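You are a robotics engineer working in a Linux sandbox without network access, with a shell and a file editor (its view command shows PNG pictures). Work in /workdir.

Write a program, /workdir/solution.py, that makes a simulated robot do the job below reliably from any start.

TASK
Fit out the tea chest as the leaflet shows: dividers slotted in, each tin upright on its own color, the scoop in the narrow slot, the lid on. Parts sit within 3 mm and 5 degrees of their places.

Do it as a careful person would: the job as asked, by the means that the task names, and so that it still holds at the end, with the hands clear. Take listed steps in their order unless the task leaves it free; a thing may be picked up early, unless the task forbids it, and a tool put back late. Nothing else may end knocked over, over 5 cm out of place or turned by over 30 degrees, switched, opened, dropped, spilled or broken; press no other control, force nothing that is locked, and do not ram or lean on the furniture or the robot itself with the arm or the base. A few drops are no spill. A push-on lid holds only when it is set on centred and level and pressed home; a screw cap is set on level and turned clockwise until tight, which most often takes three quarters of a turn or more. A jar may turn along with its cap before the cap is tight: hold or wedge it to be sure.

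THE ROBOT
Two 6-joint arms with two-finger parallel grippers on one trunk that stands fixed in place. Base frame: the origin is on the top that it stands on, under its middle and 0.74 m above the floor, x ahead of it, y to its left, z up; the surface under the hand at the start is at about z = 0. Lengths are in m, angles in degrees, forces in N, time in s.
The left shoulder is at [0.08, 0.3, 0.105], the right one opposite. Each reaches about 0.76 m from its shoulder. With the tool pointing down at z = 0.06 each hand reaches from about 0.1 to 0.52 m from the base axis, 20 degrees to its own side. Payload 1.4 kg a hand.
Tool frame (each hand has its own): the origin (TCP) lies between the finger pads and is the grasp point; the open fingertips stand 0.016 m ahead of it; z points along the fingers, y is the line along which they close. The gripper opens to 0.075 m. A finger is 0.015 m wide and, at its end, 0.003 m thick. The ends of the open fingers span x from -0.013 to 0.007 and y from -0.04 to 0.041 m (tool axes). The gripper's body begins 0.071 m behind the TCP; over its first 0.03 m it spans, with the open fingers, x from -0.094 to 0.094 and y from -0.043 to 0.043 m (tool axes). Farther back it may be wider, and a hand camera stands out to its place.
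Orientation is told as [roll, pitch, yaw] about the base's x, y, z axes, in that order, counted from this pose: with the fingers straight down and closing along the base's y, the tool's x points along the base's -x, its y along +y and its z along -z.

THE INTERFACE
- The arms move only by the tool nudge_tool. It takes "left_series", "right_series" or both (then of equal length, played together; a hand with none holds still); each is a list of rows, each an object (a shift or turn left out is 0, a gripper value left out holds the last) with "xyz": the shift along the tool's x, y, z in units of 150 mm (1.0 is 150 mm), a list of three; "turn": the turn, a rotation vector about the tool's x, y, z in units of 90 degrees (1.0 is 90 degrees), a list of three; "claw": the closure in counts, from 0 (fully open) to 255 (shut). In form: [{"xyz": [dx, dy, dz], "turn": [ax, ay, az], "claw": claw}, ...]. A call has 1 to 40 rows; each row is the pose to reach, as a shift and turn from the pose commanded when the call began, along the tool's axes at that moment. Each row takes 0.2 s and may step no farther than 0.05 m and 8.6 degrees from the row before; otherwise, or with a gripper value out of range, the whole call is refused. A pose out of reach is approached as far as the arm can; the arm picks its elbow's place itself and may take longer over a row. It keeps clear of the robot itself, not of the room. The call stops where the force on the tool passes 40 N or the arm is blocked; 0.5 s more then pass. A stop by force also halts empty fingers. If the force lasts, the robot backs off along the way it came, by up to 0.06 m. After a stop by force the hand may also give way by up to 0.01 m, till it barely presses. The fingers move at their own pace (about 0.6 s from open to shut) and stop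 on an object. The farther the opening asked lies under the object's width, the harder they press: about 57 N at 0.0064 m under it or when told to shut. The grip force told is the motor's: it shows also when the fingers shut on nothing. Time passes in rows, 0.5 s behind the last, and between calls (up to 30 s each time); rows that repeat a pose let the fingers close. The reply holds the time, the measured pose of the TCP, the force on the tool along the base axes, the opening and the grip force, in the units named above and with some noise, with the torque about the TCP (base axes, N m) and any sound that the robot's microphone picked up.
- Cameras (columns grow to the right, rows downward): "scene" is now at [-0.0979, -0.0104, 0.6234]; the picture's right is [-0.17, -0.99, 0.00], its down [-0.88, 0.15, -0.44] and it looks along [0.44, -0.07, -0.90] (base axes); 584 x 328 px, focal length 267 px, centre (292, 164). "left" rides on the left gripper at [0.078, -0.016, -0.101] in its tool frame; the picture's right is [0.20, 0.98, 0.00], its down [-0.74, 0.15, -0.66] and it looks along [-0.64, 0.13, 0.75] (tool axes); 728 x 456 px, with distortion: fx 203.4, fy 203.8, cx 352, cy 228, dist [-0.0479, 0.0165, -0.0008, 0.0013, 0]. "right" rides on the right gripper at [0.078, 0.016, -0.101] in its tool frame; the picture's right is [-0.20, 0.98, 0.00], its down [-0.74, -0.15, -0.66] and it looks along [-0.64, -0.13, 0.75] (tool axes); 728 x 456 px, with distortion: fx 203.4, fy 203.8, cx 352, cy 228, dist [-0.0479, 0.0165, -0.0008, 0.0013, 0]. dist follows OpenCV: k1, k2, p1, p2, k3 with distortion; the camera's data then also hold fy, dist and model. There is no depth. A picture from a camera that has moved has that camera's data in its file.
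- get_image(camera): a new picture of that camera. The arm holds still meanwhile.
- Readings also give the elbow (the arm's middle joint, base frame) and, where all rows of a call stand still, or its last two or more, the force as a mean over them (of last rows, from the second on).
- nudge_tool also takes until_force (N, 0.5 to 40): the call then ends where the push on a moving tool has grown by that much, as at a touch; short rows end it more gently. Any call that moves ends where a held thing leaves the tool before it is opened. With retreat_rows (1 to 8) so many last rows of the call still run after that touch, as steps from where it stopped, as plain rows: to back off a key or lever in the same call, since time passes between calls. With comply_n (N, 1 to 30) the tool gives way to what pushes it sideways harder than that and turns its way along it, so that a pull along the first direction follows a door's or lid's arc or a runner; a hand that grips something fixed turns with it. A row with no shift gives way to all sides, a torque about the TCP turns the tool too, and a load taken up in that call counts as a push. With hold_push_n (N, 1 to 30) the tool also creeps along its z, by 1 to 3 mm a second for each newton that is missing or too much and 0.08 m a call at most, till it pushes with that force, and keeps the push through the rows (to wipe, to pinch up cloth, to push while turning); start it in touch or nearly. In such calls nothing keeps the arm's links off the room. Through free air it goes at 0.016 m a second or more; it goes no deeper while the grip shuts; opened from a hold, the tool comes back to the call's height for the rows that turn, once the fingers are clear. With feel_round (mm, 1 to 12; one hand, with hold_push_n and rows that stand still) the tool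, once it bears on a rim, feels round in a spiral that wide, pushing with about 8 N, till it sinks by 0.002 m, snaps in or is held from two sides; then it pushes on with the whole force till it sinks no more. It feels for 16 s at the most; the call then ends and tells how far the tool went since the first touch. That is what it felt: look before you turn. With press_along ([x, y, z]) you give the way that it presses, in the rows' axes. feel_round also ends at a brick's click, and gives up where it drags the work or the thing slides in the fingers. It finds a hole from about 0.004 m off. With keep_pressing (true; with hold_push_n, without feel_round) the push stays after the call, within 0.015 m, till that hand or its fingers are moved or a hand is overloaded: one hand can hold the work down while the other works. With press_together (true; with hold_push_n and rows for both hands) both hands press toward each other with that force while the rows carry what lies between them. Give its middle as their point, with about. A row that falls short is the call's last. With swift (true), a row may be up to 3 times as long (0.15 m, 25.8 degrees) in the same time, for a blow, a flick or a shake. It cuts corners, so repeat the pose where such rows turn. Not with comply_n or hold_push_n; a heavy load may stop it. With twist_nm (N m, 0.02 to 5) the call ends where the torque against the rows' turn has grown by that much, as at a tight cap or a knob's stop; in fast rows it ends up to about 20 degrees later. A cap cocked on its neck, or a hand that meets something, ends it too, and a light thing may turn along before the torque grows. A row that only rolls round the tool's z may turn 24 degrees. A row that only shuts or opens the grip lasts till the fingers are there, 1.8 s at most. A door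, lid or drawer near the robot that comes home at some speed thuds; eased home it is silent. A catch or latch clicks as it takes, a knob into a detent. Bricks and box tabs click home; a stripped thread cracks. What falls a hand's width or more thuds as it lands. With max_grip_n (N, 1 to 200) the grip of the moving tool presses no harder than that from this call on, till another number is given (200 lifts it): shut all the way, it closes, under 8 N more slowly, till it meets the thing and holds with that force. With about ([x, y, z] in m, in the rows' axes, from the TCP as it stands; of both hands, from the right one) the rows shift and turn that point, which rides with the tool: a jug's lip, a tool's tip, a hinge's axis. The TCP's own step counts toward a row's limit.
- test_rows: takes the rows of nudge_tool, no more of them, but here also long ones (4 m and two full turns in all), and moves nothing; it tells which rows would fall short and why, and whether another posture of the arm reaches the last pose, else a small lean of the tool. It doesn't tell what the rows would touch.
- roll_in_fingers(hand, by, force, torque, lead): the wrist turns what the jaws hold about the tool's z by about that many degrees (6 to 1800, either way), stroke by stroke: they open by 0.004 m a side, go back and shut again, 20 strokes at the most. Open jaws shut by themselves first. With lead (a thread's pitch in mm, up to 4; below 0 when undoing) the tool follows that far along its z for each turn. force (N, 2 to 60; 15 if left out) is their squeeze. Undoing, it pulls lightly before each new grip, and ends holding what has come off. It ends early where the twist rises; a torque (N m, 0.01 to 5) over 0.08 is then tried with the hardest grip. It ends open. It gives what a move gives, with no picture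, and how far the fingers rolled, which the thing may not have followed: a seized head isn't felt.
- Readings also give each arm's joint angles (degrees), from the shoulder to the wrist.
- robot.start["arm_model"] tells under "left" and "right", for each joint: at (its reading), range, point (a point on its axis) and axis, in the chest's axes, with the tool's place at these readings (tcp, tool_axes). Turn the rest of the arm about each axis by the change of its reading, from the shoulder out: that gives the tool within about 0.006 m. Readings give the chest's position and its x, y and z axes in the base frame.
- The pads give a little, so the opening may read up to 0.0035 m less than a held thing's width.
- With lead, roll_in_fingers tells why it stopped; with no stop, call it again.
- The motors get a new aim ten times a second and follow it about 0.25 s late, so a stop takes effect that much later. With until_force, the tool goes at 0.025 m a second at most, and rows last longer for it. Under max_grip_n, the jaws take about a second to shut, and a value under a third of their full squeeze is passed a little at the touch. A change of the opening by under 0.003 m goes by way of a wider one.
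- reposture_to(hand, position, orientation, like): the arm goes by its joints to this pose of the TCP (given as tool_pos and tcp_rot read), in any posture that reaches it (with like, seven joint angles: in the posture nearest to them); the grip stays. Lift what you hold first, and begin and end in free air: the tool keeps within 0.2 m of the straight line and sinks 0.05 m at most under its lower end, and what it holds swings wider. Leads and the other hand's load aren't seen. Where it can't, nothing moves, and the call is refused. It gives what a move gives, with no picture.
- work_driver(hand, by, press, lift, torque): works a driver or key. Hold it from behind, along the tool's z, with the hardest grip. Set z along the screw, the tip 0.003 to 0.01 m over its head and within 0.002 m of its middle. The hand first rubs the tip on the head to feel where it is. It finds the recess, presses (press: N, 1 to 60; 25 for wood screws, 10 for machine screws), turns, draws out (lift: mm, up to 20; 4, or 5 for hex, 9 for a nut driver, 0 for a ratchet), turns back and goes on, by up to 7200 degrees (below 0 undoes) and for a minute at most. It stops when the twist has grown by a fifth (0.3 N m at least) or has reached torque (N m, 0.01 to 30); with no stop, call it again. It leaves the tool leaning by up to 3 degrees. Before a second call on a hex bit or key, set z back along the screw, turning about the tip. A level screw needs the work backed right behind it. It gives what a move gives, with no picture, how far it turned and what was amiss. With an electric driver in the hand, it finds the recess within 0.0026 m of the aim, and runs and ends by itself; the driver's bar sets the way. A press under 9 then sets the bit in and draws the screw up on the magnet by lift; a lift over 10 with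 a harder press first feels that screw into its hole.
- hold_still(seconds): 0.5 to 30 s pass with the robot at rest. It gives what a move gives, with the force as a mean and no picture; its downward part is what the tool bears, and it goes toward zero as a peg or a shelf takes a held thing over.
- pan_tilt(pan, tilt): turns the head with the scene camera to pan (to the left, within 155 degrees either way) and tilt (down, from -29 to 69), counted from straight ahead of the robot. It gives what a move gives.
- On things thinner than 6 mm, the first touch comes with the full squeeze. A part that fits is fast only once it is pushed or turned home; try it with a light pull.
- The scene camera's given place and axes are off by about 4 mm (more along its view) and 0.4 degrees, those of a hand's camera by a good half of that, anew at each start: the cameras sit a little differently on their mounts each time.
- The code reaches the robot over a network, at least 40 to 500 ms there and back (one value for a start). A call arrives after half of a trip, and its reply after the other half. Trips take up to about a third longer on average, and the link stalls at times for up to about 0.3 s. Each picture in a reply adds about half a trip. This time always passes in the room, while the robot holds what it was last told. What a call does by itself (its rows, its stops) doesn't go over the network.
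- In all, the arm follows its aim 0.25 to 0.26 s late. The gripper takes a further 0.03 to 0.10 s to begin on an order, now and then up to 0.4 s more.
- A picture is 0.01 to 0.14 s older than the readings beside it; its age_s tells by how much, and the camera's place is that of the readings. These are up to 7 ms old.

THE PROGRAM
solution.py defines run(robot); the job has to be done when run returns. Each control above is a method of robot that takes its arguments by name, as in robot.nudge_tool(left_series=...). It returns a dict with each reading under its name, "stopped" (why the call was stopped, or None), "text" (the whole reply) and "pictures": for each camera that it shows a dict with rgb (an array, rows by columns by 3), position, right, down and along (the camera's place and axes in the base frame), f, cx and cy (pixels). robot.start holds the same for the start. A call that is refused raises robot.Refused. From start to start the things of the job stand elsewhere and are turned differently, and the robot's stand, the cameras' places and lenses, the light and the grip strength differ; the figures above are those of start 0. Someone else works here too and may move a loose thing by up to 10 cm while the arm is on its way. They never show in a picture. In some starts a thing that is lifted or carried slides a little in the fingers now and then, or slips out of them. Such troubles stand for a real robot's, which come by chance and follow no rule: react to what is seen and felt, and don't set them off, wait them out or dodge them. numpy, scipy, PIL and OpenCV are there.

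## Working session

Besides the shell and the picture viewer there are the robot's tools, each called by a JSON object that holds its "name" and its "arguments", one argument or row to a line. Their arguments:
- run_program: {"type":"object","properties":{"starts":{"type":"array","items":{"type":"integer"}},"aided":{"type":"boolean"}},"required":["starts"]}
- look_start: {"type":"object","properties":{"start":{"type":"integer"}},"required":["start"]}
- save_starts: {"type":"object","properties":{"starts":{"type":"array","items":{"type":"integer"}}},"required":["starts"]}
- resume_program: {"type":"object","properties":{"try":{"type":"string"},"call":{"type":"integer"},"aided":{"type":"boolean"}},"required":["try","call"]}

Start 0 reads:
time_s: 0.0
left_tool_pos: [0.3995, 0.2964, 0.1305]
left_tcp_rot: [-0.5, -0.5, 0.3]
left_contact_force: [-1.0, -0.1, -0.8]
left_torque: [-0.02, -0.04, 0.01]
left_width: 0.075
left_grip_force: 0.1
left_joint angles: [0.3, 24.8, 0.0, 73.0, 81.7, 89.5, 0.6]
left_elbow: [0.191, 0.2987, 0.3449]
right_tool_pos: [0.3995, -0.2969, 0.1307]
right_tcp_rot: [0.5, -0.5, -0.6]
right_contact_force: [-0.5, 0.2, -0.6]
right_torque: [0.01, -0.03, 0.0]
right_width: 0.075
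right_grip_force: 0.2
right_joint angles: [0.2, 24.8, 0.0, 72.9, 81.8, 89.5, 0.8]
right_elbow: [0.1908, -0.2988, 0.3453]
chest position: [-0.0001, 0.0002, 0.1049]
chest axes: [[1.0, 0.0, 0.0], [0.0, 1.0, 0.0], [0.0, 0.0, 1.0]]
head pan, tilt: [-9.5, 63.6]
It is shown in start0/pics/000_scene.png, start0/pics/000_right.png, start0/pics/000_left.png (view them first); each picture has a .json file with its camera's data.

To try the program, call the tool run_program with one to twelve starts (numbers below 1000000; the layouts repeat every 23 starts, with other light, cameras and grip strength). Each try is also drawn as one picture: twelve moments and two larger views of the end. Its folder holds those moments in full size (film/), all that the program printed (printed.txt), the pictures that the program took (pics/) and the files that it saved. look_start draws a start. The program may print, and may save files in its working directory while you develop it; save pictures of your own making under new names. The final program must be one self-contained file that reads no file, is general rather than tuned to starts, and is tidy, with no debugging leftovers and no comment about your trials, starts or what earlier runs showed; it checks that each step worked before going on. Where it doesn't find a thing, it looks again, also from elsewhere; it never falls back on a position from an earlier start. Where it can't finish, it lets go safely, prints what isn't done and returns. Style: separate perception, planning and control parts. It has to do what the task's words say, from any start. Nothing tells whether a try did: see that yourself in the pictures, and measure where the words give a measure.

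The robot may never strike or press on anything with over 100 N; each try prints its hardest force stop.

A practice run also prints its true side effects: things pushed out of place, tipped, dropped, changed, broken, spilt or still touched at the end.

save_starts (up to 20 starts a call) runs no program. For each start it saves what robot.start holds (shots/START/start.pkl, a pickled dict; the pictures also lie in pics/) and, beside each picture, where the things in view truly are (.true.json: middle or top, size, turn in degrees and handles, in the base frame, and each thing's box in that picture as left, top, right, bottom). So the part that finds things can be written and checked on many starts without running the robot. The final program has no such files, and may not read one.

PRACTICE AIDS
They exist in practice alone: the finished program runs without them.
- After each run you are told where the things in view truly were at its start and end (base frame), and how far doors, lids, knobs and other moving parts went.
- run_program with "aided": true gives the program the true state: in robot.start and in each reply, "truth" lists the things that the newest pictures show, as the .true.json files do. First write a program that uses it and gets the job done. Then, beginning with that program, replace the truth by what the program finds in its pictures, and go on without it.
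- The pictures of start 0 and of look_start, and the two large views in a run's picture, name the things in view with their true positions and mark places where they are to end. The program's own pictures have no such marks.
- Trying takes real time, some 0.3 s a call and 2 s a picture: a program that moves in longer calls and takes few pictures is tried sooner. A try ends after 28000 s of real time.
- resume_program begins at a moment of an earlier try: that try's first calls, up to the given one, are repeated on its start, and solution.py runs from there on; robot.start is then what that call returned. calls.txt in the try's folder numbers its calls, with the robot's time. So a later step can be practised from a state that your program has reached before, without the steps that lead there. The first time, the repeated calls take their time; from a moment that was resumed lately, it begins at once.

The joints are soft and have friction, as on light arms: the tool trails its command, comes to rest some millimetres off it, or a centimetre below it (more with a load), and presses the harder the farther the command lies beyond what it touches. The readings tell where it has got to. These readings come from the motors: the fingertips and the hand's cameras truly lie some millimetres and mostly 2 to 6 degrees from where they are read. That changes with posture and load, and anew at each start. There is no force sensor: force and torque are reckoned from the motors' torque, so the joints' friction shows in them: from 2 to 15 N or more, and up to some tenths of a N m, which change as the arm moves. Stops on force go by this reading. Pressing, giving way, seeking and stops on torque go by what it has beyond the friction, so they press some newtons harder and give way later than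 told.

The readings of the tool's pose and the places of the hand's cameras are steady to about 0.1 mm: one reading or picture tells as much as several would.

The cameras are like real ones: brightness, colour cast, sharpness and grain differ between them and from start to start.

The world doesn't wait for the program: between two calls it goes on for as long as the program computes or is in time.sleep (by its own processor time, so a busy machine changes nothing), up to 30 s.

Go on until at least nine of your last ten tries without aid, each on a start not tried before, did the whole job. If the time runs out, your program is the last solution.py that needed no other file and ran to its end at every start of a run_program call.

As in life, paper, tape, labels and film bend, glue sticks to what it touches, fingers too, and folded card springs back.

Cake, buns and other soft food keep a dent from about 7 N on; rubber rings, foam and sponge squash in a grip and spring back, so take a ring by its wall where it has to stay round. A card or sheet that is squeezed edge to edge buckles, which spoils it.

```bash
cd /workdir; ls -laR . | head -50; cat start0/pics/*.json; nproc; free -g; python3 -V; python3 -c "import cv2, scipy, numpy; print(cv2.__version__, scipy.__version__, numpy.__version__)"; pip list 2>/dev/null
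```

```text
.:
total 16
drwxr-xr-x  4 agent agent 4096 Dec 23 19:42 .
drwxr-xr-x 22 root  root  4096 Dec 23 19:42 ..
drwxr-xr-x  2 agent agent 4096 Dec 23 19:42 pics
drwxr-xr-x  3 agent agent 4096 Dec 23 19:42 start0

./pics:
total 8
drwxr-xr-x 2 agent agent 4096 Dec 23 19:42 .
drwxr-xr-x 4 agent agent 4096 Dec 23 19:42 ..

./start0:
total 12
drwxr-xr-x 3 agent agent 4096 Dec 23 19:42 .
drwxr-xr-x 4 agent agent 4096 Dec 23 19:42 ..
drwxr-xr-x 2 agent agent 4096 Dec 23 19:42 pics

./start0/pics:
total 1168
drwxr-xr-x 2 agent agent   4096 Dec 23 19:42 .
drwxr-xr-x 3 agent agent   4096 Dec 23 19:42 ..
-rw-r--r-- 1 agent agent    278 Jan  1  1970 000_left.json
-rw-r--r-- 1 agent agent 471359 Jan  1  1970 000_left.png
-rw-r--r-- 1 agent agent    278 Jan  1  1970 000_right.json
-rw-r--r-- 1 agent agent 407701 Jan  1  1970 000_right.png
-rw-r--r-- 1 agent agent    201 Jan  1  1970 000_scene.json
-rw-r--r-- 1 agent agent 287505 Jan  1  1970 000_scene.png
{"position": [0.3206, 0.2803, 0.2308], "right": [-0.2078, 0.9781, -0.0112], "down": [0.7318, 0.1631, 0.6617], "along": [0.6491, 0.1294, -0.7497], "f": 203.4, "cx": 352.0, "cy": 228.0, "fy": 203.8, "dist": [-0.0479, 0.0165, -0.0008, 0.0013, 0], "model": "radial", "age_s": 0.044}{"position": [0.3196, -0.2804, 0.2309], "right": [0.2129, 0.977, 0.0097], "down": [0.7313, -0.1658, 0.6616], "along": [0.6481, -0.1337, -0.7497], "f": 203.4, "cx": 352.0, "cy": 228.0, "fy": 203.8, "dist": [-0.0479, 0.0165, -0.0008, 0.0013, 0], "model": "radial", "age_s": 0.037}{"position": [-0.0979, -0.0104, 0.6234], "right": [-0.1657, -0.9862, 0.0], "down": [-0.8832, 0.1484, -0.4449], "along": [0.4387, -0.0737, -0.8956], "f": 267.0, "cx": 292.0, "cy": 164.0, "age_s": 0.042}2
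               total        used        free      shared  buff/cache   available
Mem:               3           0           3           0           0           3
Swap:              0           0           0
Python 3.13.15
4.12.0 1.16.1 2.3.5
```

View /workdir/start0/pics/000_scene.png

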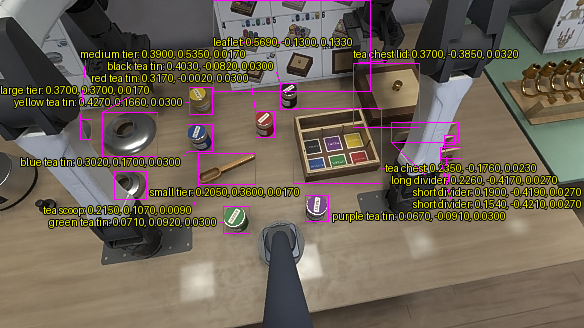

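View /workdir/start0/pics/000_right.png

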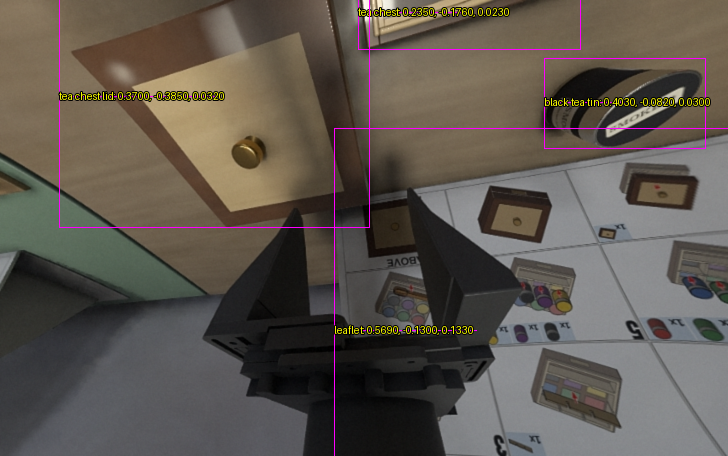

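View /workdir/start0/pics/000_left.png

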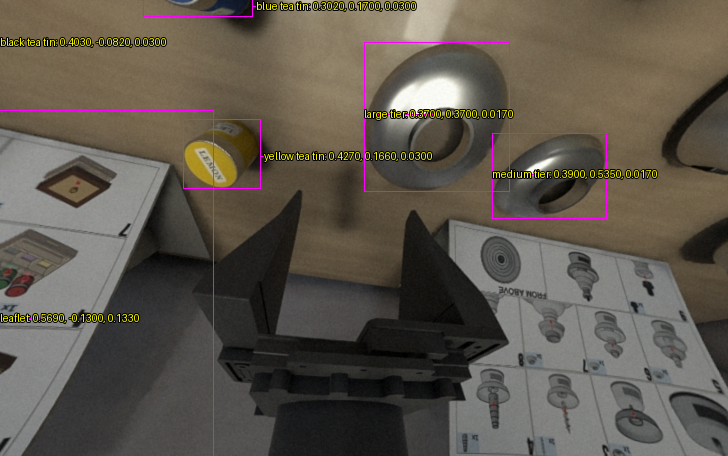

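{"name": "save_starts", "arguments": {
  "starts": [0,1,2,3,4,5,6,7,8,9,10,11,12,13,14,15,16,17,18,19]
}}

```text
shots/0: start.pkl, pics/000_scene.true.json, pics/000_right.true.json, pics/000_left.true.json
shots/1: start.pkl, pics/000_scene.true.json, pics/000_right.true.json, pics/000_left.true.json
shots/2: start.pkl, pics/000_scene.true.json, pics/000_right.true.json, pics/000_left.true.json
shots/3: start.pkl, pics/000_scene.true.json, pics/000_right.true.json, pics/000_left.true.json
shots/4: start.pkl, pics/000_scene.true.json, pics/000_right.true.json, pics/000_left.true.json
shots/5: start.pkl, pics/000_scene.true.json, pics/000_right.true.json, pics/000_left.true.json
shots/6: start.pkl, pics/000_scene.true.json, pics/000_right.true.json, pics/000_left.true.json
shots/7: start.pkl, pics/000_scene.true.json, pics/000_right.true.json, pics/000_left.true.json
shots/8: start.pkl, pics/000_scene.true.json, pics/000_right.true.json, pics/000_left.true.json
shots/9: start.pkl, pics/000_scene.true.json, pics/000_right.true.json, pics/000_left.true.json
shots/10: start.pkl, pics/000_scene.true.json, pics/000_right.true.json, pics/000_left.true.json
shots/11: start.pkl, pics/000_scene.true.json, pics/000_right.true.json, pics/000_left.true.json
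shots/12: start.pkl, pics/000_scene.true.json, pics/000_right.true.json, pics/000_left.true.json
shots/13: start.pkl, pics/000_scene.true.json, pics/000_right.true.json, pics/000_left.true.json
shots/14: start.pkl, pics/000_scene.true.json, pics/000_right.true.json, pics/000_left.true.json
shots/15: start.pkl, pics/000_scene.true.json, pics/000_right.true.json, pics/000_left.true.json
shots/16: start.pkl, pics/000_scene.true.json, pics/000_right.true.json, pics/000_left.true.json
shots/17: start.pkl, pics/000_scene.true.json, pics/000_right.true.json, pics/000_left.true.json
shots/18: start.pkl, pics/000_scene.true.json, pics/000_right.true.json, pics/000_left.true.json
shots/19: start.pkl, pics/000_scene.true.json, pics/000_right.true.json, pics/000_left.true.json
```

{"name": "save_starts", "arguments": {
  "starts": [20,21,22]
}}

```text
shots/20: start.pkl, pics/000_scene.true.json, pics/000_right.true.json, pics/000_left.true.json
shots/21: start.pkl, pics/000_scene.true.json, pics/000_right.true.json, pics/000_left.true.json
shots/22: start.pkl, pics/000_scene.true.json, pics/000_right.true.json, pics/000_left.true.json
```

```bash
cd /workdir; ls shots/0 shots/0/pics; cat shots/0/pics/000_scene.true.json; echo; python3 -c "
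import pickle
s=pickle.load(open('shots/0/start.pkl','rb'))
for k,v in s.items():
    if k=='pictures':
        for c,p in v.items(): print(c,{a:(b if a!='rgb' else b.shape) for a,b in p.items()})
    else: print(k,':',v)
"
```

```text
shots/0:
pics
start.pkl

shots/0/pics:
000_left.json
000_left.png
000_left.true.json
000_right.json
000_right.png
000_right.true.json
000_scene.json
000_scene.png
000_scene.true.json
{"time_s": 0.0, "things": [{"name": "tea chest", "centre": [0.235, -0.176, 0.023], "size": [0.19, 0.177, 0.046], "yaw": 91.0, "tilt": 0, "foot_top_z": [0.0, 0.046], "box": [293, 108, 381, 183]}, {"name": "long divider", "centre": [0.226, -0.417, 0.027], "size": [0.172, 0.005, 0.038], "yaw": -87.0, "tilt": 0, "foot_top_z": [0.008, 0.046], "box": [391, 122, 458, 142]}, {"name": "short divider", "centre": [0.19, -0.419, 0.027], "size": [0.115, 0.005, 0.038], "yaw": -87.0, "tilt": 0, "foot_top_z": [0.008, 0.046], "box": [444, 135, 454, 144]}, {"name": "short divider", "centre": [0.154, -0.421, 0.027], "size": [0.115, 0.005, 0.038], "yaw": -87.0, "tilt": 0, "foot_top_z": [0.008, 0.046], "box": [440, 147, 461, 158]}, {"name": "red tea tin", "centre": [0.317, -0.002, 0.03], "size": [0.047, 0.047, 0.06], "yaw": -50.0, "tilt": 0, "foot_top_z": [0.0, 0.06], "box": [255, 111, 274, 137]}, {"name": "green tea tin", "centre": [0.071, 0.092, 0.03], "size": [0.047, 0.047, 0.06], "yaw": -37.0, "tilt": 0, "foot_top_z": [0.0, 0.06], "box": [223, 206, 249, 233]}, {"name": "blue tea tin", "centre": [0.302, 0.17, 0.03], "size": [0.047, 0.047, 0.06], "yaw": -17.0, "tilt": 0, "foot_top_z": [0.0, 0.06], "box": [187, 124, 212, 151]}, {"name": "yellow tea tin", "centre": [0.427, 0.166, 0.03], "size": [0.047, 0.047, 0.06], "yaw": 22.0, "tilt": 0, "foot_top_z": [0.0, 0.06], "box": [189,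 87, 212, 114]}, {"name": "purple tea tin", "centre": [0.067, -0.091, 0.03], "size": [0.047, 0.047, 0.06], "yaw": 161.0, "tilt": 0, "foot_top_z": [0.0, 0.06], "box": [305, 195, 328, 221]}, {"name": "black tea tin", "centre": [0.403, -0.082, 0.03], "size": [0.047, 0.047, 0.06], "yaw": 121.0, "tilt": 0, "foot_top_z": [0.0, 0.06], "box": [280, 83, 297, 109]}, {"name": "tea scoop", "centre": [0.215, 0.107, 0.009], "size": [0.15, 0.03, 0.018], "yaw": 108.0, "tilt": 0, "foot_top_z": [0.0, 0.018], "box": [198, 153, 255, 184]}, {"name": "tea chest lid", "centre": [0.37, -0.385, 0.032], "size": [0.19, 0.177, 0.064], "yaw": -90.0, "tilt": 0, "foot_top_z": [0.0, 0.064], "box": [353, 63, 419, 127]}, {"name": "large tier", "centre": [0.37, 0.37, 0.017], "size": [0.144, 0.144, 0.033], "yaw": -90.0, "tilt": 0, "foot_top_z": [0.0, 0.033], "box": [102, 112, 157, 156]}, {"name": "small tier", "centre": [0.205, 0.36, 0.017], "size": [0.09, 0.09, 0.033], "yaw": -90.0, "tilt": 0, "foot_top_z": [0.0, 0.033], "box": [114, 171, 146, 199]}, {"name": "leaflet", "centre": [0.569, -0.13, 0.133], "size": [0.42, 0.193, 0.265], "yaw": -90.0, "tilt": 0, "foot_top_z": [0.0, 0.265], "box": [213, 0, 370, 91]}, {"name": "medium tier", "centre": [0.39, 0.535, 0.017], "size": [0.116, 0.116, 0.033], "yaw": -90.0, "tilt": 0, "foot_top_z": [0.0, 0.033], "box": [80, 119, 91, 139]}]}
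stopped : None
text : time_s: 0.0
left_tool_pos: [0.3995, 0.2964, 0.1305]
left_tcp_rot: [-0.5, -0.5, 0.3]
left_contact_force: [-1.0, -0.1, -0.8]
left_torque: [-0.02, -0.04, 0.01]
left_width: 0.075
left_grip_force: 0.1
left_joint angles: [0.3, 24.8, 0.0, 73.0, 81.7, 89.5, 0.6]
left_elbow: [0.191, 0.2987, 0.3449]
right_tool_pos: [0.3995, -0.2969, 0.1307]
right_tcp_rot: [0.5, -0.5, -0.6]
right_contact_force: [-0.5, 0.2, -0.6]
right_torque: [0.01, -0.03, 0.0]
right_width: 0.075
right_grip_force: 0.2
right_joint angles: [0.2, 24.8, 0.0, 72.9, 81.8, 89.5, 0.8]
right_elbow: [0.1908, -0.2988, 0.3453]
chest position: [-0.0001, 0.0002, 0.1049]
chest axes: [[1.0, 0.0, 0.0], [0.0, 1.0, 0.0], [0.0, 0.0, 1.0]]
head pan, tilt: [-9.5, 63.6]
time_s : 0.0
left_tool_pos : [0.3995, 0.2964, 0.1305]
left_tcp_rot : [-0.5, -0.5, 0.3]
left_contact_force : [-1.0, -0.1, -0.8]
left_torque : [-0.02, -0.04, 0.01]
left_width : 0.075
left_grip_force : 0.1
left_joint angles : [0.3, 24.8, 0.0, 73.0, 81.7, 89.5, 0.6]
left_elbow : [0.191, 0.2987, 0.3449]
right_tool_pos : [0.3995, -0.2969, 0.1307]
right_tcp_rot : [0.5, -0.5, -0.6]
right_contact_force : [-0.5, 0.2, -0.6]
right_torque : [0.01, -0.03, 0.0]
right_width : 0.075
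right_grip_force : 0.2
right_joint angles : [0.2, 24.8, 0.0, 72.9, 81.8, 89.5, 0.8]
right_elbow : [0.1908, -0.2988, 0.3453]
chest position : [-0.0001, 0.0002, 0.1049]
chest axes : [[1.0, 0.0, 0.0], [0.0, 1.0, 0.0], [0.0, 0.0, 1.0]]
head pan, tilt : [-9.5, 63.6]
scene {'position': array([-0.0979, -0.0104,  0.6234]), 'right': array([-0.1657, -0.9862,  0.    ]), 'down': array([-0.8832,  0.1484, -0.4449]), 'along': array([ 0.4387, -0.0737, -0.8956]), 'f': 267.0, 'cx': 292.0, 'cy': 164.0, 'age_s': 0.042, 'rgb': (328, 584, 3)}
right {'position': array([ 0.3196, -0.2804,  0.2309]), 'right': array([0.2129, 0.977 , 0.0097]), 'down': array([ 0.7313, -0.1658,  0.6616]), 'along': array([ 0.6481, -0.1337, -0.7497]), 'f': 203.4, 'cx': 352.0, 'cy': 228.0, 'fy': 203.8, 'dist': array([-0.0479,  0.0165, -0.0008,  0.0013,  0.    ]), 'model': 'radial', 'age_s': 0.037, 'rgb': (456, 728, 3)}
left {'position': array([0.3206, 0.2803, 0.2308]), 'right': array([-0.2078,  0.9781, -0.0112]), 'down': array([0.7318, 0.1631, 0.6617]), 'along': array([ 0.6491,  0.1294, -0.7497]), 'f': 203.4, 'cx': 352.0, 'cy': 228.0, 'fy': 203.8, 'dist': array([-0.0479,  0.0165, -0.0008,  0.0013,  0.    ]), 'model': 'radial', 'age_s': 0.044, 'rgb': (456, 728, 3)}
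arm_model : {'left': {'at': [0.29, 24.75, 0.0, 73.04, 81.73, 89.49, 0.61], 'range': [[-148.0, 173.0], [-88.0, 118.0], [0.0, 0.0], [2.0, 175.0], [-88.0, 88.0], [2.0, 178.0], [-118.0, 118.0]], 'point': [[0.06, 0.3, -0.0409], [0.08, 0.2999, 0.0], [0.08, 0.2999, 0.0], [0.1905, 0.2993, 0.2398], [0.4414, 0.298, 0.266], [0.4815, 0.2979, 0.1923], [0.4423, 0.2978, 0.1567]], 'axis': [[0.0, 0.0, -1.0], [0.0051, 1.0, 0.0], [0.0, 0.0, 0.0], [0.0051, 1.0, 0.0], [0.0051, 1.0, 0.0], [1.0, -0.0051, 0.0083], [-0.0083, 0.009, 0.9999]], 'slides': [False, False, False, False, False, False, False], 'tcp': [0.3994, 0.2963, 0.0254], 'tool_axes': [[-1.0, -0.0056, -0.0083], [-0.0056, 0.9999, -0.009], [0.0083, -0.009, -0.9999]]}, 'right': {'at': [0.21, 24.83, 0.0, 72.88, 81.83, 89.52, 0.8], 'range': [[-148.0, 173.0], [-88.0, 118.0], [0.0, 0.0], [2.0, 175.0], [-88.0, 88.0], [2.0, 178.0], [-118.0, 118.0]], 'point': [[0.06, -0.3, -0.0409], [0.08, -0.2999, 0.0], [0.08, -0.2999, 0.0], [0.1909, -0.2995, 0.2396], [0.4417, -0.2986, 0.2662], [0.4818, -0.2985, 0.1925], [0.4426, -0.2983, 0.1569]], 'axis': [[0.0, 0.0, 1.0], [-0.0037, 1.0, 0.0], [0.0, 0.0, 0.0], [-0.0037, 1.0, 0.0], [-0.0037, 1.0, 0.0], [-1.0, -0.0037, -0.008], [0.008, 0.0084, -0.9999]], 'slides': [False, False, False, False, False, False, False], 'tcp': [0.3996, -0.2967, 0.0256], 'tool_axes': [[-0.9999, 0.0103, -0.0079], [0.0102, 0.9999, 0.0085], [0.008, 0.0084, -0.9999]]}}
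```

```bash
cd /workdir; mkdir -p dev view; python3 -c "
import pickle,cv2,numpy as np
ims=[]
for i in range(24):
    if i<23:
        s=pickle.load(open(f'shots/{i}/start.pkl','rb'))
        im=s['pictures']['scene']['rgb'][:,:,::-1].copy()
        print(i,im.shape,s['pictures']['scene']['position'],s['pictures']['scene']['f'],s.get('head pan, tilt'), s['right_tool_pos'], s['pictures']['right']['f'])
    else: im=np.zeros_like(im)
    cv2.putText(im,str(i),(5,320),0,1,(0,0,255),2)
    ims.append(im)
for k in range(2):
    g=np.vstack([np.hstack(ims[k*12+r*3:k*12+r*3+3]) for r in range(4)])
    cv2.imwrite(f'view/all{k}.png',g)
"
```

```text
0 (328, 584, 3) [-0.0979 -0.0104  0.6234] 267.0 [-9.5, 63.6] [0.3995, -0.2969, 0.1307] 203.4
1 (328, 584, 3) [-0.0954  0.0283  0.6309] 260.7 [23.6, 57.2] [0.3991, -0.2968, 0.1305] 203.4
2 (328, 584, 3) [-0.1012 -0.0351  0.6287] 217.4 [-30.8, 59.0] [0.3991, -0.2966, 0.1307] 203.4
3 (328, 584, 3) [-0.0997 -0.0086  0.6216] 199.5 [-8.1, 65.2] [0.1572, -0.5365, 0.1307] 203.4
4 (328, 584, 3) [-0.0929  0.0154  0.6292] 267.7 [12.9, 58.6] [0.3993, -0.2972, 0.1307] 203.4
5 (328, 584, 3) [-0.0884 -0.0203  0.6355] 198.3 [-15.8, 53.5] [0.3994, -0.2978, 0.1308] 203.4
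6 (328, 584, 3) [-0.1042 -0.0355  0.6264] 204.1 [-32.4, 61.0] [0.4001, -0.2969, 0.1306] 203.4
7 (328, 584, 3) [-0.0912  0.0095  0.6298] 210.5 [7.9, 58.1] [0.3995, -0.2966, 0.1308] 203.4
8 (328, 584, 3) [-8.880e-02  2.000e-04  6.317e-01] 257.4 [0.1, 56.5] [0.3996, -0.2969, 0.1308] 203.4
9 (328, 584, 3) [-0.0902  0.0363  0.6415] 263.5 [27.5, 49.1] [0.3993, -0.2974, 0.1309] 203.4
10 (328, 584, 3) [-0.0893  0.0136  0.6304] 229.6 [10.9, 56.5] [0.3995, -0.2969, 0.1306] 203.4
11 (328, 584, 3) [-0.0908 -0.0087  0.6301] 246.4 [-7.2, 57.8] [0.3993, -0.2964, 0.1309] 203.4
12 (328, 584, 3) [-0.0901  0.0193  0.6252] 212.5 [15.4, 58.0] [0.4, -0.2969, 0.1305] 203.4
13 (328, 584, 3) [-0.0954 -0.0332  0.6333] 233.9 [-27.2, 55.2] [0.1741, -0.5307, 0.1309] 203.4
14 (328, 584, 3) [-0.1007 -0.0328  0.628 ] 225.9 [-29.0, 59.5] [0.3994, -0.2967, 0.1307] 203.4
15 (328, 584, 3) [-0.0982 -0.031   0.6294] 270.7 [-26.6, 58.4] [0.3992, -0.2967, 0.1305] 203.4
16 (328, 584, 3) [-0.0889  0.0158  0.6336] 217.2 [12.5, 55.0] [0.3996, -0.2967, 0.1305] 203.4
17 (328, 584, 3) [-0.0828  0.0042  0.6396] 223.6 [3.1, 50.5] [0.3998, -0.2965, 0.1308] 203.4
18 (328, 584, 3) [-0.0931 -0.0097  0.6278] 224.8 [-8.2, 59.7] [0.3994, -0.2971, 0.1311] 203.4
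19 (328, 584, 3) [-0.094  -0.0326  0.6347] 210.2 [-26.3, 54.2] [0.3997, -0.2967, 0.1307] 203.4
20 (328, 584, 3) [-0.0964 -0.0216  0.6273] 206.0 [-18.8, 60.1] [0.3997, -0.2969, 0.1307] 203.4
21 (328, 584, 3) [-0.0907  0.009   0.6303] 261.2 [7.4, 57.6] [0.3998, -0.2969, 0.1306] 203.4
22 (328, 584, 3) [-0.0947 -0.0383  0.6373] 197.4 [-30.4, 52.1] [0.3998, -0.2968, 0.1307] 203.4
```

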